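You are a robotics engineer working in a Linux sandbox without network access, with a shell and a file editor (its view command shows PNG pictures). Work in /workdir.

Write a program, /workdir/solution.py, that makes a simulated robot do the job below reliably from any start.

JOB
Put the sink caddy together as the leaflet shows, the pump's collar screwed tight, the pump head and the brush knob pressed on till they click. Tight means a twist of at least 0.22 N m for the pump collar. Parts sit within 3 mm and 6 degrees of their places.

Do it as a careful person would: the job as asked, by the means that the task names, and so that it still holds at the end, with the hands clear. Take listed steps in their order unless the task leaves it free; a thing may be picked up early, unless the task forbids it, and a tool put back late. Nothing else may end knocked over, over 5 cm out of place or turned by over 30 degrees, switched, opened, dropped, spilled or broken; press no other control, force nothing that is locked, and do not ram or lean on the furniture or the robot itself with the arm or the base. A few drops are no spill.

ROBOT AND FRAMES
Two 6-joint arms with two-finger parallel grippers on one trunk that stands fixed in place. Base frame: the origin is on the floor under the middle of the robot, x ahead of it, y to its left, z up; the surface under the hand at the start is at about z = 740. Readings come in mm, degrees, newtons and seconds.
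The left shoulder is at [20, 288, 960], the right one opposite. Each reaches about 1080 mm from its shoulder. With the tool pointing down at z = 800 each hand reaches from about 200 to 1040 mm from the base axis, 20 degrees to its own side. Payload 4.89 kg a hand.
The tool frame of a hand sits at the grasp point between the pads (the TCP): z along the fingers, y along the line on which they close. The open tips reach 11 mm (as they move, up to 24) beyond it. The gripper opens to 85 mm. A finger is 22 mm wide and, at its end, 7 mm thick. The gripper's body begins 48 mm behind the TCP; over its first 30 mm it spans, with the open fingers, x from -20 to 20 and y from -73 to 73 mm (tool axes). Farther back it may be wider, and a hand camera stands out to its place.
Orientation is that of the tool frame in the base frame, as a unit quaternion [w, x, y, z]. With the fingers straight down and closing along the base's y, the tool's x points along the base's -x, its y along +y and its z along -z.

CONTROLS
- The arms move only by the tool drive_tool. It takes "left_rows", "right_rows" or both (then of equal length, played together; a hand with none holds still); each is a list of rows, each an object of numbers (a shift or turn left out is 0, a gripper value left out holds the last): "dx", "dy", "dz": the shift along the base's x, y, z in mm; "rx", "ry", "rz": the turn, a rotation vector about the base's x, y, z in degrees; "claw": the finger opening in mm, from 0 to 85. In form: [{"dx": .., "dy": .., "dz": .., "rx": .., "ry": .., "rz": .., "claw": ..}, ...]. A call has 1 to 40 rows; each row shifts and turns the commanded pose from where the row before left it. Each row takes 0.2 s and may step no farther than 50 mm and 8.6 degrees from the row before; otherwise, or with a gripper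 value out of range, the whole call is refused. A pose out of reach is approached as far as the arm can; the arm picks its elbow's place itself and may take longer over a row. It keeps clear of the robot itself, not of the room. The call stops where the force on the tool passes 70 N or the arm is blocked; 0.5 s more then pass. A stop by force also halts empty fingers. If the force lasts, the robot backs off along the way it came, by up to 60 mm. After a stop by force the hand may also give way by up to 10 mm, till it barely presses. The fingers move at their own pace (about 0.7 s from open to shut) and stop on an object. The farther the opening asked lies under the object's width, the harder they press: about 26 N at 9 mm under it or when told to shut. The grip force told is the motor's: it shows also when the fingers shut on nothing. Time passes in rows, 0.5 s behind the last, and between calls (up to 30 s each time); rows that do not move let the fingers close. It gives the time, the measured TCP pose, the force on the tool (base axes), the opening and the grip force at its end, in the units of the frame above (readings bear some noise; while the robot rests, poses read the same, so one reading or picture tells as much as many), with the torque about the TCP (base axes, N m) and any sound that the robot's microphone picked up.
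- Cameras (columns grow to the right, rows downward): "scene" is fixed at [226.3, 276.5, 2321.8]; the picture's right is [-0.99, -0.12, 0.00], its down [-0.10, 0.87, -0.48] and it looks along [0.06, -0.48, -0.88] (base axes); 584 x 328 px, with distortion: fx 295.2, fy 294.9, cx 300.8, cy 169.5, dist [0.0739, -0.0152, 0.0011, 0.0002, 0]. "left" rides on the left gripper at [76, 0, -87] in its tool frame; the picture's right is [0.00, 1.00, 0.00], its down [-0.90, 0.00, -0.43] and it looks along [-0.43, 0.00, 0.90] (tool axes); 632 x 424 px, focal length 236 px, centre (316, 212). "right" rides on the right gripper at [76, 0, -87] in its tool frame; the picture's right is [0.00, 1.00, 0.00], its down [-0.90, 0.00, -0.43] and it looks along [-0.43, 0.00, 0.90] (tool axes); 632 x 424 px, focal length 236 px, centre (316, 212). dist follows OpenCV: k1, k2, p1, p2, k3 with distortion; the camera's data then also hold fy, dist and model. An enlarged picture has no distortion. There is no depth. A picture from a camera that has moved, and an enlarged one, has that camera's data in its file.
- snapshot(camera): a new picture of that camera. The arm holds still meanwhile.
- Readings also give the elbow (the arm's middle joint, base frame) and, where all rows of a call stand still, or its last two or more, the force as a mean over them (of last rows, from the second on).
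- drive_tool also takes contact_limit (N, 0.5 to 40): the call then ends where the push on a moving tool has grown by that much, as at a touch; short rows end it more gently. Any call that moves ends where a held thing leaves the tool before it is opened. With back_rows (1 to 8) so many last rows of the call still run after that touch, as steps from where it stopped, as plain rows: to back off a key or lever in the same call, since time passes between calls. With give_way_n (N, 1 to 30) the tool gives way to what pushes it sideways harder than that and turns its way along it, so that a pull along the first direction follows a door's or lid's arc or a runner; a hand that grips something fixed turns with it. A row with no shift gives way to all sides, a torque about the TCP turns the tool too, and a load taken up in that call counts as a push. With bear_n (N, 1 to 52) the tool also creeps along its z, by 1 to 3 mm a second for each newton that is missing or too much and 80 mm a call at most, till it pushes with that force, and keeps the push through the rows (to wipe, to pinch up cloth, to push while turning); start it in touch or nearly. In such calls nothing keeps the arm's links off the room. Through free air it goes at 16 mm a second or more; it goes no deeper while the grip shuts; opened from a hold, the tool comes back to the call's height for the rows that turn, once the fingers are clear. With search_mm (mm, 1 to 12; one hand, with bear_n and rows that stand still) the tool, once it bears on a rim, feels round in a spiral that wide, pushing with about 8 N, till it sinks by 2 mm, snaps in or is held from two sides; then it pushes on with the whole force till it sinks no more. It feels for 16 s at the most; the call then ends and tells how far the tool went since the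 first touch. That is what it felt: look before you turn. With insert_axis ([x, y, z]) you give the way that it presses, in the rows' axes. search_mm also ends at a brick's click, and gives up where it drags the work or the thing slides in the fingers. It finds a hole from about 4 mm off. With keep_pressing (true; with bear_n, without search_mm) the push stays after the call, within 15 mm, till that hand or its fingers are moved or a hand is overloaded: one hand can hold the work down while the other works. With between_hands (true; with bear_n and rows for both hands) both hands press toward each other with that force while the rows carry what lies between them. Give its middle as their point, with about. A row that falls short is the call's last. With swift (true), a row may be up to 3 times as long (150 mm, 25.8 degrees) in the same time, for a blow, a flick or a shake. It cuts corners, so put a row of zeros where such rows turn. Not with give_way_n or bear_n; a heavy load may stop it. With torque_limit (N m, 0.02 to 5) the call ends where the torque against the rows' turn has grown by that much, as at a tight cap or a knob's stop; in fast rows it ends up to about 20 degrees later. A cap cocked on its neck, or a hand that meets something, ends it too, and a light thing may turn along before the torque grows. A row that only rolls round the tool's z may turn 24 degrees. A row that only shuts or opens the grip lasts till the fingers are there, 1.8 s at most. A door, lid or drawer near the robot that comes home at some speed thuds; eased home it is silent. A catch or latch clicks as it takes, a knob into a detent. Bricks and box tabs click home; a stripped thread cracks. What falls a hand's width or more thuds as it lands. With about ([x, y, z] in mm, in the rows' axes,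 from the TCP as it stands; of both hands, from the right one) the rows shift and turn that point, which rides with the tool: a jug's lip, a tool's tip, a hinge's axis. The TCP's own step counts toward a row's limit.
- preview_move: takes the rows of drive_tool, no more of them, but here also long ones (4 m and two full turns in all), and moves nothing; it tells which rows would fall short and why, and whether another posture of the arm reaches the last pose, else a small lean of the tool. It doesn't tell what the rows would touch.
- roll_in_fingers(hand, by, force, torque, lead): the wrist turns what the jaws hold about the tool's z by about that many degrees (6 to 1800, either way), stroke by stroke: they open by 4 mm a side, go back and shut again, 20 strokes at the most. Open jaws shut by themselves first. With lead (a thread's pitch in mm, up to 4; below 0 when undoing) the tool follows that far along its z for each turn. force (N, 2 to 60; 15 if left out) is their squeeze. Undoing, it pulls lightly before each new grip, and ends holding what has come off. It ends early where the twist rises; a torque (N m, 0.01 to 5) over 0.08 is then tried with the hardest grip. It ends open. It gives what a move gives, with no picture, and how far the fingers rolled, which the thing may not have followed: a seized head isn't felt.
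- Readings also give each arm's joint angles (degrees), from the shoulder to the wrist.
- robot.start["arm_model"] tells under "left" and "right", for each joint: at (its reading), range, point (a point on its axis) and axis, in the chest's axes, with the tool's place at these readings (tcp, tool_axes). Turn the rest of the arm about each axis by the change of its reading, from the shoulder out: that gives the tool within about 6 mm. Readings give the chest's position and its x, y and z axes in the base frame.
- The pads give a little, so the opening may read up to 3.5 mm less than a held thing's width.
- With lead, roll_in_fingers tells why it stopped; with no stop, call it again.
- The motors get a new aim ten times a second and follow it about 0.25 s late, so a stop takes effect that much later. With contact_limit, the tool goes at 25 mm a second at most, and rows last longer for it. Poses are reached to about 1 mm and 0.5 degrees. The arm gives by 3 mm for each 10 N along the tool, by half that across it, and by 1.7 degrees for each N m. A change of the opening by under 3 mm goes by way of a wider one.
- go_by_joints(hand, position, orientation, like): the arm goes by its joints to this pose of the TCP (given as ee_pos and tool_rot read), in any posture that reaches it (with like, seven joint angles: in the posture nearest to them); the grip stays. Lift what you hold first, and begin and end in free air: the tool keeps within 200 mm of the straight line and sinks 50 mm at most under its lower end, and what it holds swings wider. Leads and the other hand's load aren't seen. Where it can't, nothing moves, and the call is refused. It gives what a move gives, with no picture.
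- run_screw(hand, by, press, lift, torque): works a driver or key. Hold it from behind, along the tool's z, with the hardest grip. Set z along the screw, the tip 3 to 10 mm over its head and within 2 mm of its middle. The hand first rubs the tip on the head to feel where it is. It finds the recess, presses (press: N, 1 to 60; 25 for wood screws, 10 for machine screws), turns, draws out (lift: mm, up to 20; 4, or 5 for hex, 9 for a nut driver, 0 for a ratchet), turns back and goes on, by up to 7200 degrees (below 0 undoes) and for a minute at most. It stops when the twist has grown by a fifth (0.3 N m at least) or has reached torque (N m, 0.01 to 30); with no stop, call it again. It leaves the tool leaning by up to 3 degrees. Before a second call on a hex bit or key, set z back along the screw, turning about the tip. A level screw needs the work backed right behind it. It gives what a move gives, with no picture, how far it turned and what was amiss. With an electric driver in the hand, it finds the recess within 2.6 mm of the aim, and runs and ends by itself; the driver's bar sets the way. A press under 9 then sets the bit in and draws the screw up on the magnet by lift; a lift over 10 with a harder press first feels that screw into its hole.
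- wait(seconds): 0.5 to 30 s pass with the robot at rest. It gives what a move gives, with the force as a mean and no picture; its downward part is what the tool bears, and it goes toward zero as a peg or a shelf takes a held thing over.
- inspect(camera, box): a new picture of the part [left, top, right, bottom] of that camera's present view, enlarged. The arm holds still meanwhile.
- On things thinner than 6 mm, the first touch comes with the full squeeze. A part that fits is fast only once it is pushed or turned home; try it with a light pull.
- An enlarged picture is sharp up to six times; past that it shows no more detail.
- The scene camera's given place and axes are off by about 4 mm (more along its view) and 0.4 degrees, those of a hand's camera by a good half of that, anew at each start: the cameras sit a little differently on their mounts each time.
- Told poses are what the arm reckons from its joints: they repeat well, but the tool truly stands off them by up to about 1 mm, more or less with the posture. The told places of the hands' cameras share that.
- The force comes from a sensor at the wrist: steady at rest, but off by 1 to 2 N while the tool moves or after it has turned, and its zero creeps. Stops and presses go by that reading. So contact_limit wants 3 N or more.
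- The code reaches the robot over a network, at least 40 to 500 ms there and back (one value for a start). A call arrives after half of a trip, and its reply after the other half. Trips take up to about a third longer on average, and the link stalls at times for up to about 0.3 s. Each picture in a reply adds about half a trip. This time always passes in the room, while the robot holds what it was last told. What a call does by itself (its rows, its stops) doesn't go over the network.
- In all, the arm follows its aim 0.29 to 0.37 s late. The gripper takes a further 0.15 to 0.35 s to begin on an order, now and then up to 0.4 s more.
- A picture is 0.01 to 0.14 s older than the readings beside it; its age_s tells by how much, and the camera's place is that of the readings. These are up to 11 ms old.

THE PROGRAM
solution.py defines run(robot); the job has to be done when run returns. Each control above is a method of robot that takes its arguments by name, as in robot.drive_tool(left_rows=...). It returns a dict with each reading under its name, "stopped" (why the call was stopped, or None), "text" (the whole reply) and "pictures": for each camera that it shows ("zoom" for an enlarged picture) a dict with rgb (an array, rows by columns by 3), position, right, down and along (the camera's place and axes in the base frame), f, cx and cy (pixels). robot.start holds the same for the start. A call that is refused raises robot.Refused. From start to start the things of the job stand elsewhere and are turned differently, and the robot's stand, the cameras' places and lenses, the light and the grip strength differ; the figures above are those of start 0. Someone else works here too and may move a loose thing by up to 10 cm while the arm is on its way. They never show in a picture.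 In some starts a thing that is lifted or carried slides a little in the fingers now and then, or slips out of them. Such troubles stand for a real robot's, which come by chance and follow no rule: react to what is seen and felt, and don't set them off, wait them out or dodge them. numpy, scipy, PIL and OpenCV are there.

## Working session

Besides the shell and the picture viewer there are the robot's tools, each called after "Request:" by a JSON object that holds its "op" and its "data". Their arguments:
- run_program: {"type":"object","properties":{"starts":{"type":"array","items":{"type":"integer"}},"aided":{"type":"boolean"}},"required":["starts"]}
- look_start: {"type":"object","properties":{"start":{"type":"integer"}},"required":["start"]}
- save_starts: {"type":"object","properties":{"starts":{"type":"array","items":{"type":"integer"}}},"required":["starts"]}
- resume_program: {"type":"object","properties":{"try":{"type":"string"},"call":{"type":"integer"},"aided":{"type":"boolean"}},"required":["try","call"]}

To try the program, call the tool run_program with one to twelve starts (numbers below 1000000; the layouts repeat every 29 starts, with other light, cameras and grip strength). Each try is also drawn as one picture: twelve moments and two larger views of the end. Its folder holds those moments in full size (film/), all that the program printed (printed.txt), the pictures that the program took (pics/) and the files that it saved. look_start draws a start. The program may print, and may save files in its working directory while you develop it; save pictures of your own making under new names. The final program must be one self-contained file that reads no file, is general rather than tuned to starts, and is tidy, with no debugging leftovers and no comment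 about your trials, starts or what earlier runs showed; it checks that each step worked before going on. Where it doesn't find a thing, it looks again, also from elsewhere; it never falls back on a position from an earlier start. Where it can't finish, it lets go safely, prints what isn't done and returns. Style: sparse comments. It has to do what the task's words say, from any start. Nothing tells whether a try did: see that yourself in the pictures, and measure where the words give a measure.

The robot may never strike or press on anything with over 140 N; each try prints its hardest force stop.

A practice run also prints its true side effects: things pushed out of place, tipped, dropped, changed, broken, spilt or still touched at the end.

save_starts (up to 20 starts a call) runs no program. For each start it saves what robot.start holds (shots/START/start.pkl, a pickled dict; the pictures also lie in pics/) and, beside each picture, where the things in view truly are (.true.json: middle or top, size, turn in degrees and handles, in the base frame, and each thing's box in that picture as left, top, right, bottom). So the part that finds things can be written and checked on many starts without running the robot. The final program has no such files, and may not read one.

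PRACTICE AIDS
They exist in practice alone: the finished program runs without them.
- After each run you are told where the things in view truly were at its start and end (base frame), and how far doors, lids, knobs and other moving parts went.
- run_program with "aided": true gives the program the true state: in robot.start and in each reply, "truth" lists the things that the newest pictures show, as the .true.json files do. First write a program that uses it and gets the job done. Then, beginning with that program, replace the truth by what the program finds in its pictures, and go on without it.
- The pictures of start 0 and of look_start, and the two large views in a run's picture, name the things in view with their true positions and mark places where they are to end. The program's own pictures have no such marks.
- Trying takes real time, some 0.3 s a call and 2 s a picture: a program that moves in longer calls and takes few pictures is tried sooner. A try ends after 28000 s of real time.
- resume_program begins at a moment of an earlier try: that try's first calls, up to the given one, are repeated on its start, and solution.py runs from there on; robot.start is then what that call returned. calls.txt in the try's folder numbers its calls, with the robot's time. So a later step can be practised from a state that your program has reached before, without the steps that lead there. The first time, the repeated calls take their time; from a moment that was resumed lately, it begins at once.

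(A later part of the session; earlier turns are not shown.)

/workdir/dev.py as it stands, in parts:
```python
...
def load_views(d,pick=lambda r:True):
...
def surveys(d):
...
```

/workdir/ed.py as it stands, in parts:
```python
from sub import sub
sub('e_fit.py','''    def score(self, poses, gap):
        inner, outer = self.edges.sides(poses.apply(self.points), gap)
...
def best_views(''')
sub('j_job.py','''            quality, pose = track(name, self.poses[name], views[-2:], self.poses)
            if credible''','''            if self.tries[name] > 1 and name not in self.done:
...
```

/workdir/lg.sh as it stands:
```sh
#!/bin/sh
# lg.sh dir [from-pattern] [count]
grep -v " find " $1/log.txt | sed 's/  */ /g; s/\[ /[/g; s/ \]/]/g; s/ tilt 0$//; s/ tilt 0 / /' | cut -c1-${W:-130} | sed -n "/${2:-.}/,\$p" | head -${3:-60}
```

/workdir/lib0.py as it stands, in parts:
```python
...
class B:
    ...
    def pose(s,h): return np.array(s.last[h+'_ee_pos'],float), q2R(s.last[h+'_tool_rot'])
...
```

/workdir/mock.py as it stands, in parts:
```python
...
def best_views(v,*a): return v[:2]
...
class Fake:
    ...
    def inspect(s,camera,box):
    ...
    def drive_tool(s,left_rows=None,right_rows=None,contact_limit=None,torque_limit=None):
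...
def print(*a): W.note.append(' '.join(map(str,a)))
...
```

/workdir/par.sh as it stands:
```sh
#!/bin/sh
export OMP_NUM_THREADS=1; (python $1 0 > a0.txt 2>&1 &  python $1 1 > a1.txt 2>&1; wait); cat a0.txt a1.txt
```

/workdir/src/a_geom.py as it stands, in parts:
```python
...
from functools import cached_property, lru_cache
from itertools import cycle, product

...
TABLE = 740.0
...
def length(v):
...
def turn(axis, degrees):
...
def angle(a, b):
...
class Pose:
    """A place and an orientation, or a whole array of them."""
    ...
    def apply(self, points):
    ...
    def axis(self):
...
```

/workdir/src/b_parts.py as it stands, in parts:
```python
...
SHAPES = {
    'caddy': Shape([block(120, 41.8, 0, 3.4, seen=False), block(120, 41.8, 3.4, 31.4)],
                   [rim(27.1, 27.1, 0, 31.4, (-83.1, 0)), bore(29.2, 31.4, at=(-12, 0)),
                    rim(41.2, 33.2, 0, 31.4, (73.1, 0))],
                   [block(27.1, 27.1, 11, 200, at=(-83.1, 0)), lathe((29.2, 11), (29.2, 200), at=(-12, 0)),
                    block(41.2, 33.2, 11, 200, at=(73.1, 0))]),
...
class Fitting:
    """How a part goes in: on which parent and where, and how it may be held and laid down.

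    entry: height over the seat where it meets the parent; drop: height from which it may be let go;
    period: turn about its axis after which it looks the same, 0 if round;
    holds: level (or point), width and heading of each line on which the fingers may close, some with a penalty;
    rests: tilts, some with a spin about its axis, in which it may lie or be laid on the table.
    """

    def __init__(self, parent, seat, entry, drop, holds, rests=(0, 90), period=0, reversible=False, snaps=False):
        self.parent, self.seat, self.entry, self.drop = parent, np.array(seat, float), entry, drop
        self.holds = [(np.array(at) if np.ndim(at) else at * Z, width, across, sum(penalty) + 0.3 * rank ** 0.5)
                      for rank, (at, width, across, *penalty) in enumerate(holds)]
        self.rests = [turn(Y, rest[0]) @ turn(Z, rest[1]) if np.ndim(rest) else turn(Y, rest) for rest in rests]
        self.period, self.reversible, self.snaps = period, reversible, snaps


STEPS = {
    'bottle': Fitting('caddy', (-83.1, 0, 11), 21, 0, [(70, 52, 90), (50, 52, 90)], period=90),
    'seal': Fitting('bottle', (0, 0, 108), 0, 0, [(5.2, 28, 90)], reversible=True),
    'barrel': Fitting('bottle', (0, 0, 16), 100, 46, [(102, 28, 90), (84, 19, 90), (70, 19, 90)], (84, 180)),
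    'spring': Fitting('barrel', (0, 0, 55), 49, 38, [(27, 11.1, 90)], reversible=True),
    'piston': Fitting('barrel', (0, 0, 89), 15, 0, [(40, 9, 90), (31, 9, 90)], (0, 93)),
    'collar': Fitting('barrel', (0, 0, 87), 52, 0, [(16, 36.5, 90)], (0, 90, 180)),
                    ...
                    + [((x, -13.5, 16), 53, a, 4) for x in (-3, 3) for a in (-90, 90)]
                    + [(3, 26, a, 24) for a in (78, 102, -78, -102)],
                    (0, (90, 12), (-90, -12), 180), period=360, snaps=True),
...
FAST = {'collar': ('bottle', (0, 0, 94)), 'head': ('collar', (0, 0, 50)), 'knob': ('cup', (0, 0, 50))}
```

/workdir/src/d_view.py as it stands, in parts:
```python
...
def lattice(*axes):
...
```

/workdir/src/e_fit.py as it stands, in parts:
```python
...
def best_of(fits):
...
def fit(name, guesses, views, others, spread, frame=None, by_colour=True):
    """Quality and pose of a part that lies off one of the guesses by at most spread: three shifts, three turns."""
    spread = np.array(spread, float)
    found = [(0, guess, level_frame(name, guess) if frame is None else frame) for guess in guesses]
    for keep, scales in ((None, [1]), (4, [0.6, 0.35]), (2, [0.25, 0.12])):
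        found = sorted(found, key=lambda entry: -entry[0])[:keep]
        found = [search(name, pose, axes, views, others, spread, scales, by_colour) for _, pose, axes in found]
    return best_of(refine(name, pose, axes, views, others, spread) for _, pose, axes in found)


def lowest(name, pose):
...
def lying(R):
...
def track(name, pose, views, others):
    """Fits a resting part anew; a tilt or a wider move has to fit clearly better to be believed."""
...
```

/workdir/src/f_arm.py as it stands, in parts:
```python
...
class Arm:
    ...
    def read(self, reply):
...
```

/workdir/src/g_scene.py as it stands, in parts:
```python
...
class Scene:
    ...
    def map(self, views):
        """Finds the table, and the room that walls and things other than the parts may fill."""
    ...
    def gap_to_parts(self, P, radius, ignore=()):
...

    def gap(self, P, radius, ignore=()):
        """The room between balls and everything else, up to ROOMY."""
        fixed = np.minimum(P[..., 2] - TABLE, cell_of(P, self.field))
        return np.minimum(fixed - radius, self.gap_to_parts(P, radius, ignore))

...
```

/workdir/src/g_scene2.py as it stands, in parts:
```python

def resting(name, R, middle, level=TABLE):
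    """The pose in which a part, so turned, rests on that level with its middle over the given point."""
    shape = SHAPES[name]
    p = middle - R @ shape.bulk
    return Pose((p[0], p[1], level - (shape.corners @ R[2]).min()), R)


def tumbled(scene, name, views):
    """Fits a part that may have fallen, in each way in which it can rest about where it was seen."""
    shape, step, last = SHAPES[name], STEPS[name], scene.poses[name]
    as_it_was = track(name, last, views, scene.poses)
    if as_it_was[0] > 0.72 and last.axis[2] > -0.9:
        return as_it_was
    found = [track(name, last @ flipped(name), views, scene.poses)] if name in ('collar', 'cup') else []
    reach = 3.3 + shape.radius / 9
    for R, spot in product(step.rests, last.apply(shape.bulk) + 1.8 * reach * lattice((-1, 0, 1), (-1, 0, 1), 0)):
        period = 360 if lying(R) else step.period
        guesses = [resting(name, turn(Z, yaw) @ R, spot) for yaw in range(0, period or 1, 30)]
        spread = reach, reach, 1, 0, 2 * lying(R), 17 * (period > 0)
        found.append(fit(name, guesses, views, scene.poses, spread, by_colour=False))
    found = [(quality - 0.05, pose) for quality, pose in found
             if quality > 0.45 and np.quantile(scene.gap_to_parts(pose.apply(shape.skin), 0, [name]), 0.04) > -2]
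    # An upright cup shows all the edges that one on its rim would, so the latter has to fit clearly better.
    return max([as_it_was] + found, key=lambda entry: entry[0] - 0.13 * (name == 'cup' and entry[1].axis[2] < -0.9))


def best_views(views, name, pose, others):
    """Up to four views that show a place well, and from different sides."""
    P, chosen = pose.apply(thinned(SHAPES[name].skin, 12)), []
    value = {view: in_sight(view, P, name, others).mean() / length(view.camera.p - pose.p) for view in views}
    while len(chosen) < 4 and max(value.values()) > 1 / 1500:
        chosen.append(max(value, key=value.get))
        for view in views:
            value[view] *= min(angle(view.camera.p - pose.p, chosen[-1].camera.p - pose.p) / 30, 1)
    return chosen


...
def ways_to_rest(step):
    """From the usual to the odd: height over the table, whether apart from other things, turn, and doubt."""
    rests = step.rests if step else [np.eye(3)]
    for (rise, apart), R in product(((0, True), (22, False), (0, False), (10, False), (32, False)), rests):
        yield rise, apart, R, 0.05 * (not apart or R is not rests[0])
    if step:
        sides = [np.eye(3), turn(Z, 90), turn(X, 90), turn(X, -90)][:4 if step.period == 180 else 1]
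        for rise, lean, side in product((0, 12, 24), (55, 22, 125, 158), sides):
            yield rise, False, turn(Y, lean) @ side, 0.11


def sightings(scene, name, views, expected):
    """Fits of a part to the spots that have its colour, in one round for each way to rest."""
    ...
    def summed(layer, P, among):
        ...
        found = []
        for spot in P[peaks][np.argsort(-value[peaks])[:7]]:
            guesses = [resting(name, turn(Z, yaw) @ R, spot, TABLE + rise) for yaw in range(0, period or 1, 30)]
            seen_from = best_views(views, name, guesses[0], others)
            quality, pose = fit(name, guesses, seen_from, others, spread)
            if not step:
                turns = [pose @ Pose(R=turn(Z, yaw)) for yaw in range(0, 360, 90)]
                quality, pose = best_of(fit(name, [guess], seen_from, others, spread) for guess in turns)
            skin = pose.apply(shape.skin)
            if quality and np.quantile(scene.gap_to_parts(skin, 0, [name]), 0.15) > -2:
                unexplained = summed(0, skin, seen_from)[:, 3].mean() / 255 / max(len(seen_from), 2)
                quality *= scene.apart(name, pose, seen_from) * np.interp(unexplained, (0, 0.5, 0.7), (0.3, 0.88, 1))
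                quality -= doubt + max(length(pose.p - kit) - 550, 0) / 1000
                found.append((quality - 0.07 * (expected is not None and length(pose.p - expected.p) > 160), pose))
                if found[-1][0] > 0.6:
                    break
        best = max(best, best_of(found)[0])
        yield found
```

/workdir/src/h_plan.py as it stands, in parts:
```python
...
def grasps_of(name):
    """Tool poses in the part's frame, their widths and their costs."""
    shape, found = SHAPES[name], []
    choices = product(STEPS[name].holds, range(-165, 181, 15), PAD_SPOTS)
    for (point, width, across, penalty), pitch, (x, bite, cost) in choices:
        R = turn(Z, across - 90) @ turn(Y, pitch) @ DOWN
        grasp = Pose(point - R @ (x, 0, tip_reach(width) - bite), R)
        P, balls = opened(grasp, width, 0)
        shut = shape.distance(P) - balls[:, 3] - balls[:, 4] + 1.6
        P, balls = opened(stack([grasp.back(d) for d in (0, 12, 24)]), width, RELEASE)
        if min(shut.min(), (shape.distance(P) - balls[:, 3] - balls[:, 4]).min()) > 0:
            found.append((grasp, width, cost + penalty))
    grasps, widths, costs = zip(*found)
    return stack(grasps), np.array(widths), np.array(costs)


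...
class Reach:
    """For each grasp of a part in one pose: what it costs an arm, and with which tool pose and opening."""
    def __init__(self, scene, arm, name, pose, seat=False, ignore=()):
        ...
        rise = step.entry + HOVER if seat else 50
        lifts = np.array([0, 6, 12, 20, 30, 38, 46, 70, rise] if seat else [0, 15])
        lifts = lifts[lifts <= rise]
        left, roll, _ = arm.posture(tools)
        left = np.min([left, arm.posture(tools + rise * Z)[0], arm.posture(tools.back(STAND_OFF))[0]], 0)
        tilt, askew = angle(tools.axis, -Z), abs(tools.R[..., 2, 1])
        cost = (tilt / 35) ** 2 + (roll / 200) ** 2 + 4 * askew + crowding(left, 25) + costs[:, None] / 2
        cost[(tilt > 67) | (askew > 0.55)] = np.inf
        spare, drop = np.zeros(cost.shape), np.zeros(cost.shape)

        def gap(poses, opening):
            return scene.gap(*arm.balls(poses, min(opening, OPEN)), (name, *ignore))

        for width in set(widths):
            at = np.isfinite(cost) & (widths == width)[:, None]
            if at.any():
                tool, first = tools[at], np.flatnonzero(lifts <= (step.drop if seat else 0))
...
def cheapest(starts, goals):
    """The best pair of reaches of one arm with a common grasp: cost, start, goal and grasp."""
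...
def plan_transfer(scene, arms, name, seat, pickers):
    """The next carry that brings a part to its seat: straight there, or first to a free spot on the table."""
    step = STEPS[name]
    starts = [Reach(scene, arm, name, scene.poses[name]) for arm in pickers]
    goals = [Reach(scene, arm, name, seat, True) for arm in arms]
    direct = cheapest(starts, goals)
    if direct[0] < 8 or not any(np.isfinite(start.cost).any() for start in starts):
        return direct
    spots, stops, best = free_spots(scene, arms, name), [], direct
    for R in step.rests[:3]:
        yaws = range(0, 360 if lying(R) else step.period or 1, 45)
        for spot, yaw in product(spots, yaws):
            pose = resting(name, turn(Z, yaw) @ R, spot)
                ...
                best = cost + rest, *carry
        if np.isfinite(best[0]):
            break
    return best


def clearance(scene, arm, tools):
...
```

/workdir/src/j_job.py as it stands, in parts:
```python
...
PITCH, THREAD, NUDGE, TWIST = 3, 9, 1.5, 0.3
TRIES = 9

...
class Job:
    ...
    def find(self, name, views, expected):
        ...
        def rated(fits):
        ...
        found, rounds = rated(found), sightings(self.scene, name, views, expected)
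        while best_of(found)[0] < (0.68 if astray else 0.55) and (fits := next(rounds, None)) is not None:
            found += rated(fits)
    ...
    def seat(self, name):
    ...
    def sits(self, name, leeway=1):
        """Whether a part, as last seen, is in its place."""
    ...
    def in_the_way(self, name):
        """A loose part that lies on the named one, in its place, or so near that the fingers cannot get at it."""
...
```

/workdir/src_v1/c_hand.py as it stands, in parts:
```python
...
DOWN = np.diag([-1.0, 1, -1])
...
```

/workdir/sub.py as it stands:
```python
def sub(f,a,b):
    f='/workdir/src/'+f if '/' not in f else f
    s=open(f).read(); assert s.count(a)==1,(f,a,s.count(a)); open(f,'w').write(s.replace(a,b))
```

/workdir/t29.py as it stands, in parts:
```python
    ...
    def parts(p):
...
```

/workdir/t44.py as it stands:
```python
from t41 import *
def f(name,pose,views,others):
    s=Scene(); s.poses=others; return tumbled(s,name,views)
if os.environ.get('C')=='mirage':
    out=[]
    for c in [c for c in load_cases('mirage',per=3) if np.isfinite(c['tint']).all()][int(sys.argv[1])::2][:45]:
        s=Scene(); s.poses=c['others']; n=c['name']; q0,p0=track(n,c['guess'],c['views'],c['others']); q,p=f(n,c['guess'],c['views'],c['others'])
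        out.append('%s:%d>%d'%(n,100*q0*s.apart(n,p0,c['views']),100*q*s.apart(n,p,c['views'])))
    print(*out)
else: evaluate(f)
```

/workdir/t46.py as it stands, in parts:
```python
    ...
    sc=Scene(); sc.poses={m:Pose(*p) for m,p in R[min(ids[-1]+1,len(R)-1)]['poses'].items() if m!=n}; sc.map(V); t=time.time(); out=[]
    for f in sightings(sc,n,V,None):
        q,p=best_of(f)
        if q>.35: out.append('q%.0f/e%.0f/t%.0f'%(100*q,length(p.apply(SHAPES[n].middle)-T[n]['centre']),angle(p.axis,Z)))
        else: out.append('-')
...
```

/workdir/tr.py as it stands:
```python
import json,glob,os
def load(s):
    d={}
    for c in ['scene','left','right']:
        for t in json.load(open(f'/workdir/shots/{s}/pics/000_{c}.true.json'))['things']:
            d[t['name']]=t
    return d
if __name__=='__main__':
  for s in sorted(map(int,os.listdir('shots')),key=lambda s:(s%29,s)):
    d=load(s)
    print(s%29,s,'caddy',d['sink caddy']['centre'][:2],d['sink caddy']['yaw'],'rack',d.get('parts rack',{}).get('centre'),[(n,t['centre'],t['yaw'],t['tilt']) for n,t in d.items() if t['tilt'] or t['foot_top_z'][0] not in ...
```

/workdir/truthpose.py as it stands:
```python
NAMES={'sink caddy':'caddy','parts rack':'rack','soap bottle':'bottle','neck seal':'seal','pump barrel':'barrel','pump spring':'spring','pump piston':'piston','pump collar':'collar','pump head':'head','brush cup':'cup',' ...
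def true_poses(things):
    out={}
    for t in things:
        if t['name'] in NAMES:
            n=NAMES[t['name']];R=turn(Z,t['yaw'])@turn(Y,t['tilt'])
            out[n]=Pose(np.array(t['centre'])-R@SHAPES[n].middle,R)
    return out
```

View /workdir/o.png

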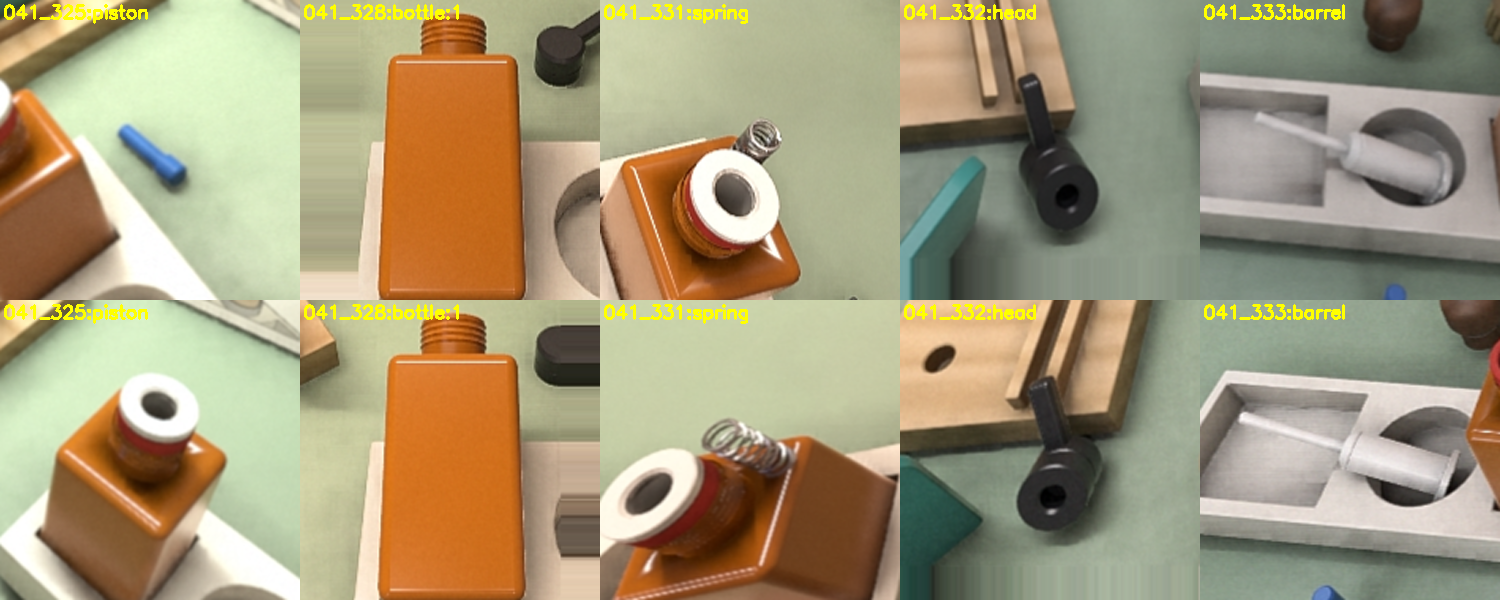

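```bash
cd /workdir && grep -A200 "STAGED head" runs/041_start332/log.txt | grep -v "survey\|track piston\|==\| track head v[0-9,]* q0.[01]" | tr -s ' ' | cut -c1-140 | head -48; sed -n '/^class Shape/,$p' src/a_geom.py
```

```text
548/1491 STAGED head [762.3 12.9 140.5] t1 y-59 0.0
548/1491 PRINT head: staged
589/1568 find head [793.7 49.5 0.9] t0 y117 err [ 1.8 1.5 -14.1] tilt 128 dyaw -171
593/1611 track head v227,228 q0.33 [793. 49.5 2.7] t0 y116 err [ 1.1 1.3 -12.3] tilt 128 dyaw -172
593/1611 tumbled head q0.33 [793. 49.5 2.7] t0 y116 err [ 1.1 1.3 -12.3] tilt 128 dyaw -172
595/1623 track head v228,229 q0.34 [792.9 49.4 2.3] t0 y116 err [ 1. 1.4 -12.7] tilt 128 dyaw -172
595/1623 tumbled head q0.34 [792.9 49.4 2.3] t0 y116 err [ 1. 1.4 -12.7] tilt 128 dyaw -172
595/1623 PRINT head: the head is not where it was
634/1705 find head [799.7 39.5 13.9] t99 y-128 err [ 3.3 0.1 -17.8] tilt 128 dyaw -56
640/1755 track head v254,255 q0.25 [801. 39.3 20.1] t103 y-114 err [ 3.4 0.2 -12.3] tilt 128 dyaw -42
640/1755 tumbled head q0.25 [801. 39.3 20.1] t103 y-114 err [ 3.4 0.2 -12.3] tilt 128 dyaw -42
642/1768 track head v255,256 q0.27 [799.9 39.7 19.4] t101 y-126 err [ 3.9 -0. -12.6] tilt 128 dyaw -54
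642/1768 tumbled head q0.27 [799.9 39.7 19.4] t101 y-126 err [ 3.9 -0. -12.6] tilt 128 dyaw -54
642/1768 PRINT head: the head is not where it was
681/1853 find head [791.4 48.7 20.6] t180 y-57 err [ -1.2 2. -16.4] tilt 128 dyaw 15
687/1903 track head v281,282 q0.45 [792.3 49.6 23.9] t171 y-66 err [ 1.4 2.4 -11.2] tilt 128 dyaw 6
687/1903 tumbled head q0.45 [792.3 49.6 23.9] t171 y-66 err [ 1.4 2.4 -11.2] tilt 128 dyaw 6
691/1920 track fin v283,284 q0.78 [839.7 71.1 22. ] t0 y-84 err [0.7 0.1 0.3] tilt 0 dyaw 1
691/1920 pick fin left tilt 0 w6 open28 cost 0.0
694/1925 seen fin v285 q0.76 [-0.2 0.1 0. ]
699/1937 held fin v286 q0.75 d [-0.1 0. -0. ] r [ 0. -0. -0.] err [0.6 0.5 0.3] tilt 0 dyaw 1
701/1943 STAGED fin [743.8 114.4 40. ] t0 y32 0.0
701/1943 PRINT head: staged
742/2018 track fin v291,304,293,289 q0.01 [846.5 76.5 20.7] t0 y-92 err [ 79.5 -28.5 21. ] tilt 0 dyaw 41
742/2018 find fin [767.4 105.1 -0.7] t0 y47 err [ 0.4 0.1 -0.4] tilt 0 dyaw 0
748/2057 track head v311,312 q0.43 [792.3 49.3 24.5] t170 y-66 err [ 1.4 2.4 -10.5] tilt 128 dyaw 6
748/2057 tumbled head q0.43 [792.3 49.3 24.5] t170 y-66 err [ 1.4 2.4 -10.5] tilt 128 dyaw 6
748/2057 pick head left tilt 23 w26 open39 cost 17.7
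751/2087 seen head v313 q0.21 [-0.4 0.2 -0. ]
751/2087 PRINT head: the head has moved
798/2202 track head v338,339 q0.44 [792.2 49.3 24.4] t168 y-67 err [ 1.6 2.4 -10.2] tilt 128 dyaw 5
798/2202 tumbled head q0.44 [792.2 49.3 24.4] t168 y-67 err [ 1.6 2.4 -10.2] tilt 128 dyaw 5
798/2202 pick head left tilt 22 w26 open33 cost 16.5
801/2234 seen head v340 q0.22 [-1.7 -0.9 0. ]
801/2234 PRINT head: the head has moved
848/2350 track head v365,366 q0.44 [792.3 49.3 23.7] t168 y-66 err [ 1.7 2.3 -11. ] tilt 128 dyaw 6
848/2350 tumbled head q0.44 [792.3 49.3 23.7] t168 y-66 err [ 1.7 2.3 -11. ] tilt 128 dyaw 6
848/2350 pick head left tilt 22 w26 open33 cost 17.4
851/2379 seen head v367 q0.18 [-0.5 -0.3 0. ]
851/2379 PRINT head: the head has moved
898/2496 track head v392,393 q0.40 [792.6 49.6 24.3] t172 y-65 err [ 1.5 2.5 -11.2] tilt 128 dyaw 7
898/2496 tumbled head q0.40 [792.6 49.6 24.3] t172 y-65 err [ 1.5 2.5 -11.2] tilt 128 dyaw 7
898/2496 PRINT head: no way to grasp the head
937/2601 find head [ 766.2 -196. 18.1] t120 y-22 err [ -46.6 -237.3 -16.1] tilt 128 dyaw 50
941/2642 tumbled head q0.12 [ 770.1 -197.8 20.8] t118 y-21 err [ -43.5 -239.6 -13. ] tilt 128 dyaw 51
943/2656 tumbled head q0.11 [ 771. -192.7 20.7] t117 y-19 err [ -43. -234.8 -13.1] tilt 128 dyaw 53
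943/2656 PRINT head: the head is not where it was
946/2680 PRINT not done: head, cup, brush, knob, grid, fin
class Shape:
    def __init__(self, solids, rims=(), hollows=()):
        self.solids, self.hollows = solids, hollows
        corners = np.concatenate([s.rings.reshape(-1, 3) for s in solids])
        self.corners, self.height = corners, corners[:, 2].max()
        self.middle = (corners.min(0) + corners.max(0)) / 2
        self.radius = np.linalg.norm(corners - self.middle, axis=1).max()
        self.skin = np.concatenate([s.skin(np.clip(self.radius / 7, 3, 7)) for s in solids])
        self.bulk = self.skin.mean(0)
        edges = np.concatenate([*rims, *(s.edges() for s in solids if s.seen)])
        drawn = np.arange(len(edges)) < sum(map(len, rims))
        span = edges[:, 1] - edges[:, 0]
        count = np.ceil(length(span) / np.clip(self.radius / 20, 1, 3.5)).astype(int)
        of = np.repeat(np.arange(len(edges)), count)
        along = np.concatenate([(np.arange(n) + 0.5) / max(n, 1) for n in count])
        self.points = edges[of, 0] + span[of] * along[:, None]
        self.tangents, self.normals, self.drawn = unit(span[of]), edges[of, 2:], drawn[of]
        self.lengths = length(span)[of] / count[of]

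    def distance(self, P):
        outer = np.min([solid.distance(P) for solid in self.solids], 0)
        return np.max([outer] + [-hollow.distance(P) for hollow in self.hollows], 0)

    def hides(self, P, eye, depth=0.2):
        """Which of the points P lie behind this shape, seen from the eye."""
        ray = unit(eye - P)
        nearest = ((self.middle - P) * ray).sum(1)
        near = length(P + np.maximum(nearest, 0)[:, None] * ray - self.middle) < self.radius + 3
        if near.any():
            steps = np.linspace(np.maximum(nearest[near] - self.radius, 0.8), nearest[near] + self.radius, 36).T
            near[near] = (self.distance(P[near, None] + steps[..., None] * ray[near, None]) < -depth).any(1)
        return near

    def visible_edges(self, eye):
        facing = np.einsum('nkj,nj->nk', self.normals, eye - self.points) > 0
        border = facing[:, 0] != facing[:, 1]
        index = np.flatnonzero(border | (self.drawn & facing[:, 0]))
        return index[~self.hides(self.points[index], eye)]
```

```bash
cd /workdir && OMP_NUM_THREADS=1 python odd.py 034 035 036 037 039 040 041 && python - <<'E'
from sub import sub
sub('e_fit.py','''    for keep, scales in ((None, [1]), (4, [0.6, 0.35]), (2, [0.25, 0.12])):
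''','''    for keep, scales in ((None, [1]), (3 + len(guesses) // 9, [0.6, 0.35]), (2 + len(guesses) // 50, [0.25, 0.12])):
''')
s=open('src/g_scene2.py').read()
a=s.index('def tumbled'); b=s.index('def best_views')
s=s[:a]+'''def all_turns(period):
    return [turn(Z, yaw) @ turn(Y, tilt) @ turn(Z, spin) for tilt in range(15, 180, 30)
            for yaw in np.linspace(0, 360, int(1 + 12 * np.sin(np.radians(tilt))), endpoint=False)
            for spin in range(0, period or 1, 30)]


def tumbled(scene, name, views):
    """Fits a part that may have fallen: end for end, in each way to rest on the table, and then turned anyhow."""
    shape, step, last = SHAPES[name], STEPS[name], scene.poses[name]

    def rated(quality, pose, doubt):
        clear = np.quantile(scene.gap_to_parts(pose.apply(shape.skin), 0, [name]), 0.04) > -2
        return (quality - doubt) * (quality > 0.45 and clear and lowest(name, pose) > TABLE - 3), pose

    found = [track(name, last, views, scene.poses)]
    if found[0][0] > 0.72 and last.axis[2] > 0.9:
        return found[0]
    if name in ('bottle', 'collar', 'cup'):
        found.append(rated(*track(name, last @ Pose(2 * shape.bulk * Z, turn(Y, 180)), views, scene.poses), 0))
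    reach, middle = 3.3 + shape.radius / 9, last.apply(shape.bulk)
    for R, spot in product(step.rests, middle + 1.8 * reach * lattice((-1, 0, 1), (-1, 0, 1), 0)):
        period = 360 if lying(R) else step.period
        guesses = [resting(name, turn(Z, yaw) @ R, spot) for yaw in range(0, period or 1, 30)]
        spread = reach, reach, 1, 0, 2 * lying(R), 17 * (period > 0)
        found.append(rated(*fit(name, guesses, views, scene.poses, spread, by_colour=False), 0.05))
    for rise in (0, 12, -12):
        if best_of(found)[0] < 0.52:
            guesses = [Pose(middle + rise * Z - R @ shape.bulk, R) for R in all_turns(step.period)]
            found.append(rated(*fit(name, guesses, views, scene.poses, (8, 8, 8, 16, 16, 16)), 0.1))
    # An upright cup shows all the edges that one on its rim would, so the latter has to fit clearly better.
    return max(found, key=lambda entry: entry[0] - 0.1 * (name == 'cup' and entry[1].axis[2] < -0.9))


'''+s[b:]
open('src/g_scene2.py','w').write(s)
E
ONLY="head bottle" timeout 570 ./par.sh t44.py
```

```text
201 186
041_332 head v227:q38/e1/t44 v254:q25/e13/t103
34 of 36 8.6 s each head 52-73 bottle 69-82
041_332 head v255:q27/e13/t101
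34 of 35 8.6 s each head 52-79 bottle 67-81
numpy/_core/fromnumeric.py:3860: RuntimeWarning: Mean of empty slice.
  return _methods._mean(a, axis=axis, dtype=dtype,
numpy/_core/_methods.py:144: RuntimeWarning: invalid value encountered in scalar divide
  ret = ret.dtype.type(ret / rcount)
```

```bash
cd /workdir && cat > t48.py <<'E'
from dev import *
L=os.environ.get('L','041_333:barrel:2 041_333:barrel:3 041_333:barrel:4 041_329:barrel:3').split()
for a in L[int(sys.argv[1])::2]:
    s,n,k=a.split(':'); d=glob.glob('runs/'+s.replace('_','_start'))[0]; R,S=surveys(d); ids=S[int(k)]
    V=[v for v in load_views(d,lambda r:r['id'] in ids) if v.f<600]; T=R[ids[-1]]['truth']
    sc=Scene(); sc.poses={m:Pose(*p) for m,p in R[min(ids[-1]+1,len(R)-1)]['poses'].items() if m!=n}; t=time.time(); F=[]
    for tilt in (84,55,125):
      for spot in sc.poses['caddy'].apply(lattice(np.arange(-100,101,25),(-22,0,22),0)):
        G=[resting(n,turn(Z,y)@turn(Y,tilt),spot,TABLE+(30 if tilt==84 else 12)) for y in range(0,360,30)]
        sv=best_views(V,n,G[0],sc.poses); q,p=fit(n,G,sv,sc.poses,(16,16,6.5,0,18,17),by_colour=False)
        if np.quantile(sc.gap_to_parts(p.apply(SHAPES[n].skin),0,[n]),.15)>-2: F.append((q,p))
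    F.sort(key=lambda e:-e[0])
    print(a,T[n]['tilt'],'%.0fs'%(time.time()-t),*['q%.0f/e%.0f/t%.0f'%(100*q,length(p.apply(SHAPES[n].middle)-T[n]['centre']),angle(p.axis,Z)) for q,p in F[:8]],flush=True)
E
./par.sh t48.py
```

```text
041_333:barrel:2 113 36s q79/e1/t114 q79/e0/t114 q78/e0/t114 q78/e1/t114 q77/e0/t113 q67/e10/t126 q62/e52/t81 q57/e10/t87
041_333:barrel:4 113 32s q74/e1/t112 q74/e1/t112 q73/e0/t114 q73/e1/t113 q71/e2/t116 q71/e1/t113 q67/e1/t111 q48/e58/t112
041_333:barrel:3 113 38s q78/e1/t113 q77/e1/t114 q76/e1/t114 q76/e1/t114 q76/e1/t114 q72/e1/t112 q60/e10/t105 q59/e52/t83
041_329:barrel:3 64 36s q51/e252/t118 q49/e247/t107 q48/e256/t122 q48/e248/t145 q47/e264/t134 q46/e254/t146 q46/e246/t90 q45/e227/t147
```

```bash
cd /workdir && head -22 src/a_geom.py && python - <<'E'
from sub import sub
sub('g_scene2.py','''            yield rise, False, turn(Y, lean) @ side, 0.11
''','''            yield rise, False, turn(Y, lean) @ side, 0.11
        for R in rests:
            yield ON_BOTTLE, False, R, 0.11
''')
sub('g_scene2.py','''

def resting(''','''

# ---------------------------------------------------------------- finding a part

ON_BOTTLE = 99
PALE = 'barrel', 'spring', 'collar', 'cup'


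def resting(''')
s=open('src/g_scene2.py').read()
s+='''

def sightings_on_caddy(scene, name, views):
    """More rounds of fits, by edges alone, for a part whose colour would not show against the caddy's."""
    spots = scene.poses['caddy'].apply(lattice(range(-100, 101, 25), (-22, 0, 22), 0))
    for rise, _, R, _ in ways_to_rest(STEPS[name]):
        for spot in spots if rise in (10, 12, 32) else ():
            guesses = [resting(name, turn(Z, yaw) @ R, spot, TABLE + rise) for yaw in range(0, 360 * lying(R) or 1, 30)]
            quality, pose = fit(name, guesses, best_views(views, name, guesses[0], scene.poses), scene.poses,
                                (16, 16, 6, 0, 18 * lying(R), 17 * lying(R)), by_colour=False)
            yield [(quality - 0.12, pose)] if scene.has_room(name, pose, 0.15) else []
'''
open('src/g_scene2.py','w').write(s)
sub('g_scene.py','''    def gap(self, P, radius''','''    def has_room(self, name, pose, share):
        """Whether no more than that share of a part in this pose would be inside other parts."""
        return np.quantile(self.gap_to_parts(pose.apply(SHAPES[name].skin), 0, [name]), share) > -2

    def gap(self, P, radius''')
sub('g_scene2.py','''        clear = np.quantile(scene.gap_to_parts(pose.apply(shape.skin), 0, [name]), 0.04) > -2
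        return (quality - doubt) * (quality > 0.45 and clear and lowest(name, pose) > TABLE - 3), pose
''','''        possible = quality > 0.45 and scene.has_room(name, pose, 0.04) and lowest(name, pose) > TABLE - 3
        return (quality - doubt) * possible, pose
''')
sub('g_scene2.py','''            skin = pose.apply(shape.skin)
            if quality and np.quantile(scene.gap_to_parts(skin, 0, [name]), 0.15) > -2:
                unexplained = summed(0, skin, seen_from)''','''            if quality and scene.has_room(name, pose, 0.15):
                unexplained = summed(0, pose.apply(shape.skin), seen_from)''')
sub('j_job.py','''        while best_of(found)[0] <''','''        if astray and name in PALE and 'caddy' in self.poses:
            rounds = chain(rounds, sightings_on_caddy(self.scene, name, views))
        while best_of(found)[0] <''')
sub('a_geom.py','from itertools import cycle','from itertools import chain, cycle')
sub('j_job.py','TRIES = 9','TRIES = 11')
sub('h_plan.py','''        spare, drop = np.zeros''','''        if seat and name == 'barrel':
            # Let go from below its flange, it would hang on the fingers.
            cost[widths < widths.max()] = np.inf
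        spare, drop = np.zeros''')
E
sed -i 's/for f in sightings(sc,n,V,None):/for f in chain(sightings(sc,n,V,None),[sum(sightings_on_caddy(sc,n,V),[])] if n in PALE else []):/' t46.py; L="041_331:spring:6 041_333:barrel:2 041_331:spring:7 041_332:head:5" ./par.sh t46.py
```

```text
"""Assembles the sink caddy in the order of its leaflet. Lengths are in mm, angles in degrees."""
from collections import Counter
from contextlib import suppress
from copy import copy
from functools import cached_property, lru_cache
from itertools import cycle, product

import cv2
import numpy as np
from scipy import ndimage
from scipy.spatial.transform import Rotation

X, Y, Z = np.eye(3)
TABLE = 740.0


class Trouble(Exception):
    """A step went wrong; it may be tried again."""


# ---------------------------------------------------------------- geometry

041_331:spring:6 90 107s - q76/e1/t88 - - - - - q41/e121/t122 - - -
041_331:spring:7 0 195s - - - - - - - - - - - - - - - - - - - - - - q61/e1/t0 q43/e242/t91
041_333:barrel:2 113 125s q38/e314/t84 - - - - - - - q48/e264/t106 - q37/e278/t58 - - - q40/e264/t53 q41/e253/t34 q41/e259/t122 q41/e249/t129 q41/e255/t56 q41/e251/t35 q41/e251/t129 q42/e257/t135 - - q68/e1/t113
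041_332:head:5 128 54s q61/e14/t0 q57/e16/t89 q56/e17/t89 q60/e16/t180 q53/e10/t0 q48/e5/t62 q54/e12/t100 q53/e14/t180 q58/e12/t0 q57/e15/t107 q60/e16/t73 q60/e16/t180 q58/e12/t0 q56/e18/t93 q59/e17/t74 q60/e15/t180 q42/e8/t0 q38/e15/t98 q42/e9/t91 q42/e8/t180
```

```bash
cd /workdir && python - <<'E'
from sub import sub
sub('h_plan.py','''        R = turn(Z, across - 90) @ turn(Y, pitch) @ DOWN
''','''        R = (turn(X, 90) if across is None else turn(Z, across - 90)) @ turn(Y, pitch) @ DOWN
''')
sub('b_parts.py','''[(40, 9, 90), (31, 9, 90)]''','''[(40, 9, 90), (31, 9, 90), (7, 12.5, 90, 4), (25, 50, None, 6)]''')
sub('b_parts.py','''[(3, 26, a, 24) for a in (78, 102, -78, -102)],''','''[(3, 26, a, 24) for a in (78, 102, -78, -102)] + [(11, 22, None, 6)],''')
sub('b_parts.py','''    holds: level (or point), width and heading of each line on which the fingers may close, some with a penalty;
''','''    holds: level (or point), width and heading (None if along its axis) of each line on which the fingers may close,
    some with a penalty;
''')
E
cat > t49.py <<'E'
# plan from a recorded state: run:name:survey
from dev import *
class Rb: start={s+k:v for s in('left','right') for k,v in dict(_tool_rot=[0,0,1,0],_ee_pos=[500,0,1050],_grip_width=85,_moment=[0,0,0]).items()}
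for a in os.environ['L'].split()[int(sys.argv[1])::2]:
    s,n,k=a.split(':'); d=glob.glob('runs/'+s.replace('_','_start'))[0]; R,S=surveys(d); ids=S[int(k)]
    V=[v for v in load_views(d,lambda r:r['id'] in ids) if v.f<600]; t=R[ids[-1]]['truth'][n]
    j=Job(Rb); j.poses.update({m:Pose(*p) for m,p in R[min(ids[-1]+1,len(R)-1)]['poses'].items() if m!=n}); j.done=list(STEPS)[:list(STEPS).index(n)]; j.fastened=set(j.done)&set(FAST); j.scene.map(V)
    c=np.array(t['centre']); G=[Pose(c-r@SHAPES[n].middle,r) for y in range(0,360,20) for sp in range(0,STEPS[n].period or 1,20) for r in [turn(Z,y)@turn(Y,t['tilt'])@turn(Z,sp)]]
    q,p=fit(n,G,best_views(V,n,G[0],j.poses),j.poses,(1,1,1,5*bool(STEPS[n].period),2,11),by_colour=False); j.poses[n]=p+max(TABLE-lowest(n,p),0)*Z; j.scene.map(V); out=[]
    for _ in range(4):
        cost,*pl=plan_transfer(j.scene,j.arms,n,j.seat(n),j.arms)
        if not np.isfinite(cost): out.append('NONE %s'%j.in_the_way(n)); break
        st,go,g=pl; out.append('c%.0f w%.0f t%.0f>%.0f part t%.0f'%(cost,st.width[g],angle(st.tool[g].axis,-Z),angle(go.tool[g].axis,-Z),angle(go.pose.axis,Z))); j.poses[n]=go.pose
        if j.sits(n): break
    print(a,'q%.2f'%q,out,flush=True)
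E
L="041_325:piston:2 041_331:spring:7 041_333:barrel:2 041_332:head:5 041_328:bottle:1 041_329:barrel:3 040_301:barrel:2" ./par.sh t49.py
```

```text
041_325:piston:2 q0.87 ['c23 w12 t29>27 part t93', 'c7 w9 t48>45 part t0']
041_333:barrel:2 q0.78 ['c11 w19 t9>21 part t84', 'c4 w28 t39>45 part t0']
041_328:bottle:1 q0.88 ['c3 w52 t8>60 part t0']
040_301:barrel:2 q0.70 ['c4 w28 t18>15 part t0']
041_331:spring:7 q0.71 ['c3 w11 t1>0 part t0']
041_332:head:5 q0.79 ['NONE None']
041_329:barrel:3 q0.80 ['c7 w28 t3>60 part t0']
```

```bash
cd /workdir && cat >> t49.py <<'E'
    if 'NONE' in out[-1]:
        print(j.poses[n].R, lowest(n,j.poses[n]))
        for ig in [(),('rack',),('fin',),('rack','fin'),tuple(j.done),tuple(j.poses)]: print(ig[:2],[round(Reach(j.scene,arm,n,j.poses[n],ignore=ig).cost.min(),1) for arm in j.arms])
E
L="041_332:head:5" OMP_NUM_THREADS=1 python t49.py 0
```

```text
041_332:head:5 q0.79 ['NONE None']
[[ 0.3  -0.55  0.78]
 [-0.95 -0.27  0.18]
 [ 0.11 -0.79 -0.6 ]] 740.0
() [np.float64(0.8), np.float64(0.8)]
('rack',) [np.float64(0.8), np.float64(0.8)]
('fin',) [np.float64(0.8), np.float64(0.8)]
('rack', 'fin') [np.float64(0.8), np.float64(0.8)]
('bottle', 'seal') [np.float64(0.8), np.float64(0.8)]
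('caddy', 'rack') [np.float64(0.8), np.float64(0.8)]
```

```bash
cd /workdir && python - <<'E'
from sub import sub
sub('h_plan.py','''        if np.isfinite(best[0]):
            break
    return best
''','''        if np.isfinite(best[0]):
            return best
    as_it_is = [resting(name, scene.poses[name].R, spot) for spot in spots]
    return cheapest(starts, [Reach(scene, arm, name, pose) for arm, pose in product(pickers, as_it_is)])
''')
E
L="041_332:head:5" OMP_NUM_THREADS=1 python t49.py 0 | head -1; ./lg.sh runs/041_start334 "STAGED piston" 32 | grep -v "survey\|==\|barrel\|q0.0" | cut -c1-120; ./lg.sh runs/041_start332 "STAGED barrel" 22 | grep -v "survey\|==\|bottle\|q0.0" | cut -c1-120; ./lg.sh runs/041_start319 "STAGED brush" 60 | grep "pick\|check\|feel\|tumbled" | cut -c1-120;
```

```text
041_332:head:5 q0.79 ['c2 w26 t10>10 part t127', 'c2 w26 t10>10 part t127', 'c2 w26 t10>10 part t127', 'c2 w26 t10>10 part t127']
303/685 STAGED piston [757.1 57.4 61.1] t0 y26 0.0
303/685 PRINT piston: staged
349/792 track piston v145,146 q0.76 [736.9 52.3 7.] t93 y70 err [-0.3 -0.3 -0.2] tilt 93
349/792 tumbled piston q0.76 [736.9 52.3 7.] t93 y70 err [-0.3 -0.3 -0.2] tilt 93
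349/792 pick piston right tilt 3 w9 open31 cost 2.2
352/819 seen piston v147 q0.79 [0.4 0.1 -0.]
356/829 PRINT piston: the fingers missed the piston
403/934 track piston v172,173 q0.78 [737.5 52.2 6.8] t92 y70 err [-0.6 -0.4 -0.2] tilt 93
403/934 tumbled piston q0.78 [737.5 52.2 6.8] t92 y70 err [-0.6 -0.4 -0.2] tilt 93
403/934 pick piston right tilt 2 w9 open31 cost 2.1
406/960 seen piston v174 q0.82 [0.6 -0.1 -0.]
410/969 PRINT piston: the fingers missed the piston
454/1065 track piston v196,197 q0.74 [736.8 52.3 6.2] t89 y-106 err [-0.7 -0.3 0.9] tilt 93
454/1065 tumbled piston q0.74 [736.8 52.3 6.2] t89 y-106 err [-0.7 -0.3 0.9] tilt 93
454/1065 pick piston right tilt 29 w9 open31 cost 3.3
457/1072 seen piston v198 q0.52 [0.7 -0. 0.]
463/1084 held piston v199 q0.43 d [0.4 -0.1 0.4] r [0.1 -1.1 0.1] err [-0.5 -0.3 0.1] tilt 92
465/1091 held piston v200 q0.73 d [-0.4 -0.1 -0.9] r [0.1 -1.6 0.1] err [0.6 0.2 0.3] tilt 2
467/1096 feel 4 False left [0.6 -0.5 1.2] F [0. -0.4 3.6] foot 115.9
475/1109 track piston v201,202 q0.77 [929.2 -83.1 116.1] t0 y-90 err [0.2 -0.1 0.1]
475/1109 tumbled piston q0.77 [929.2 -83.1 116.1] t0 y-90 err [0.2 -0.1 0.1]
475/1109 check piston OK [-0. -0. 0.1]
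125/308 STAGED barrel [939.2 82.8 87.2] t55 y58 0.0
125/308 PRINT barrel: staged
166/387 track barrel v54,56,69,67 q0.19 [909.8 72.3 21.5] t0 y-85 err [-102.2 -22.7 63.5] tilt 85
166/387 track barrel v66,69 q0.17 [786.8 -48.6 23.5] t8 y-90 err [-218.6 -147.4 64.9] tilt 85
172/424 track barrel v74,75 q0.83 [971. 64.6 4.8] t85 y36 err [0.8 0.2 -0.3] tilt 85
172/424 tumbled barrel q0.83 [971. 64.6 4.8] t85 y36 err [0.8 0.2 -0.3] tilt 85
172/424 pick barrel left tilt 38 w19 open41 cost 5.1
175/441 seen barrel v76 q0.75 [-0.2 0. -0.]
176/446 feel 6 True left [-16.1 -4.4 22.2] F [0.1 -0.1 -0.1] 
176/446 PRINT barrel: the hand met something on its way to the barrel
224/561 track barrel v101,102 q0.83 [970.7 64.8 5.3] t85 y36 err [0.6 0.3 -0.] tilt 85
224/561 tumbled barrel q0.83 [970.7 64.8 5.3] t85 y36 err [0.6 0.3 -0.] tilt 85
224/561 pick barrel left tilt 38 w19 open32 cost 5.2
227/590 seen barrel v103 q0.76 [-0.1 -0.2 -0.]
228/595 feel 6 True left [-9. -2. 12.4] F [-0.3 0.1 -0.8] 
228/595 PRINT barrel: the hand met something on its way to the barrel
785/1997 tumbled brush q0.69 [669.3 -287. 32.9] t85 y-107 err [-0.6 0.5 0.2] tilt 84
789/2021 tumbled brush q0.67 [669.3 -286.8 32.8] t85 y-107 err [-0.5 0.7 0.2] tilt 84
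789/2021 pick brush right tilt 5 w12 open34 cost 2.1
802/2074 feel 4 False left [0.2 -0.1 0.5] F [-0.5 -0.2 2.6] foot 21.7
814/2109 tumbled brush q0.75 [714.4 176.8 22.7] t90 y-97 err [-0.6 -0.5 0.6] tilt 89
814/2109 pick brush right tilt 45 w45 open67 cost 2.2
829/2151 feel 4 False left [-0. -0.8 0.2] F [-0.1 0.1 -0.2] foot 21.2
837/2166 tumbled brush q0.70 [679.2 -214.8 14.5] t0 y-60 err [-0.8 0.2 -0.3]
837/2166 check brush BAD [-1.3 2.4 -0.5]
841/2178 tumbled brush q0.67 [678.9 -214.7 14.5] t0 y-60 err [-1.1 0.3 -0.3]
841/2178 check brush BAD [-1.3 2.2 -0.5]
845/2191 tumbled brush q0.64 [678.9 -214.9 14.8] t0 y-60 err [-1.1 0.1 -0.]
845/2191 pick brush right tilt 15 w12 open34 cost 0.8
858/2226 feel 4 True left [0.4 0.1 1.4] F [0.1 0.1 0.9] foot 14.9
866/2242 tumbled brush q0.65 [680.6 -217.5 14.7] t0 y15 err [-0.4 0.5 -0.1]
866/2242 check brush OK [0.4 0. -0.3]
870/2258 pick knob right w36 open58 cost 0.0
930/2404 tumbled knob q0.32 [851.4 -318.6 19.3] t92 y-55 err [1.8 -0.8 -4.4] tilt 145
932/2414 tumbled knob q0.28 [845.7 -323.1 19.2] t91 y-69 err [0.6 -2. -4.1] tilt 145
```

```bash
cd /workdir && sed -n '353,358p' runs/041_start334/calls.txt | cut -c1-330; python sv.py 041_start334 147 174 198
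```

```text
353 825.0 s drive_tool
354 826.4 s drive_tool
355 827.7 s drive_tool
356 828.9 s drive_tool
357 830.3 s drive_tool
358 833.1 s drive_tool
```

View /workdir/o.png

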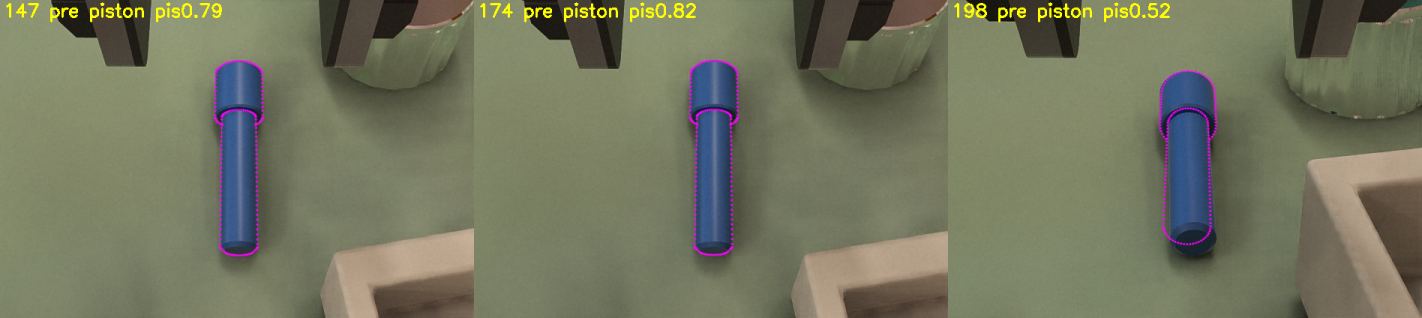

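```bash
cd /workdir && cat > solution.py <<'E'
def run(robot):
    def show(t,r): print(t,r['right_ee_pos'],r['right_grip_width'],r['right_grip_force'],r['right_ft_force'],r.get('stopped'))
    show('start',robot.start)
    show('shut',robot.drive_tool(right_rows=[{'claw':0.0}]))
    for _ in range(3): show('wait',robot.drive_tool(right_rows=[{},{}]))
    robot.inspect(camera='right',box=[216,200,416,334])
    show('up',robot.drive_tool(right_rows=[{'dz':1},{},{}]))
    show('up',robot.drive_tool(right_rows=[{'dz':10},{},{}]))
E
```

```text
(no output)
```

Request:
{"op": "resume_program", "data": {"try": "041_start334", "call": 354}}

```text
start 334: the program ran to its end; ended at 834 s after 7 calls; force stops 0; side effects: sc piston is still touched; picture: runs/042_start334/film.png
truly, at the start (base frame, mm): sink caddy middle [848.0, -70.0, 756.0], turned 171.0 degrees; drain grid middle [832.0, -195.0, 756.0], turned -90.0 degrees; sponge fin middle [860.0, 146.0, 799.0], turned -86.0 degrees; brush cup middle [700.0, -327.0, 758.0], turned -97.0 degrees; brush head middle [651.0, -156.0, 769.0], turned 136.0 degrees; soap bottle middle [665.0, -31.0, 794.0], turned 46.0 degrees; neck seal middle [879.0, 288.0, 744.0], turned -14.0 degrees; pump barrel middle [928.0, 150.0, 814.0], turned -86.0 degrees; pump spring middle [743.0, 344.0, 757.0], turned -5.0 degrees; pump piston middle [700.0, 104.0, 765.0], turned -147.0 degrees; brush knob middle [861.0, -318.0, 763.0], turned 132.0 degrees; pump collar middle [784.0, 54.0, 754.0], turned -31.0 degrees; pump head middle [687.0, 161.0, 751.0], turned 115.0 degrees
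truly, at the end (base frame, mm): sink caddy middle [848.0, -70.0, 756.0], turned 171.0 degrees; drain grid middle [832.0, -195.0, 756.0], turned -90.0 degrees; sponge fin middle [860.0, 146.0, 799.0], turned -86.0 degrees; brush cup middle [700.0, -327.0, 758.0], turned -97.0 degrees; brush head middle [651.0, -156.0, 769.0], turned 136.0 degrees; soap bottle middle [930.0, -83.0, 805.0], turned -9.0 degrees; neck seal middle [930.0, -83.0, 863.0], turned -51.0 degrees; pump barrel middle [930.0, -83.0, 819.0], turned 101.0 degrees; pump spring middle [931.0, -82.0, 839.0], turned -59.0 degrees; pump piston middle [729.0, 29.0, 757.0], turned 158.0 degrees; brush knob middle [861.0, -318.0, 763.0], turned 132.0 degrees; pump collar middle [784.0, 54.0, 754.0], turned -31.0 degrees; pump head middle [687.0, 161.0, 751.0], turned 115.0 degrees; parts rack middle [896.0, 173.0, 770.0], turned -86.0 degrees; leaflet middle [1129.0, -29.0, 873.0], turned -91.0 degrees; cracked seal middle [700.0, 470.0, 745.0], turned -90.0 degrees
start [728.7, 28.9, 766.9] 31.3 0.0 [-0.3, -0.2, -0.3] None
shut [728.7, 28.9, 766.9] 12.4 38.4 [-0.5, 0.1, -0.4] None
wait [728.7, 28.9, 766.9] 12.4 38.9 [-0.4, -0.1, -0.6] None
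wait [728.7, 28.9, 766.9] 12.4 39.2 [-0.3, 0.0, -0.4] None
wait [728.7, 28.9, 766.9] 12.4 38.7 [-0.4, -0.4, -0.6] None
up [728.8, 29.1, 767.8] 12.4 39.0 [-0.8, -0.2, -0.6] None
up [728.7, 28.9, 777.5] 12.4 39.2 [0.4, 0.1, -0.6] None
```

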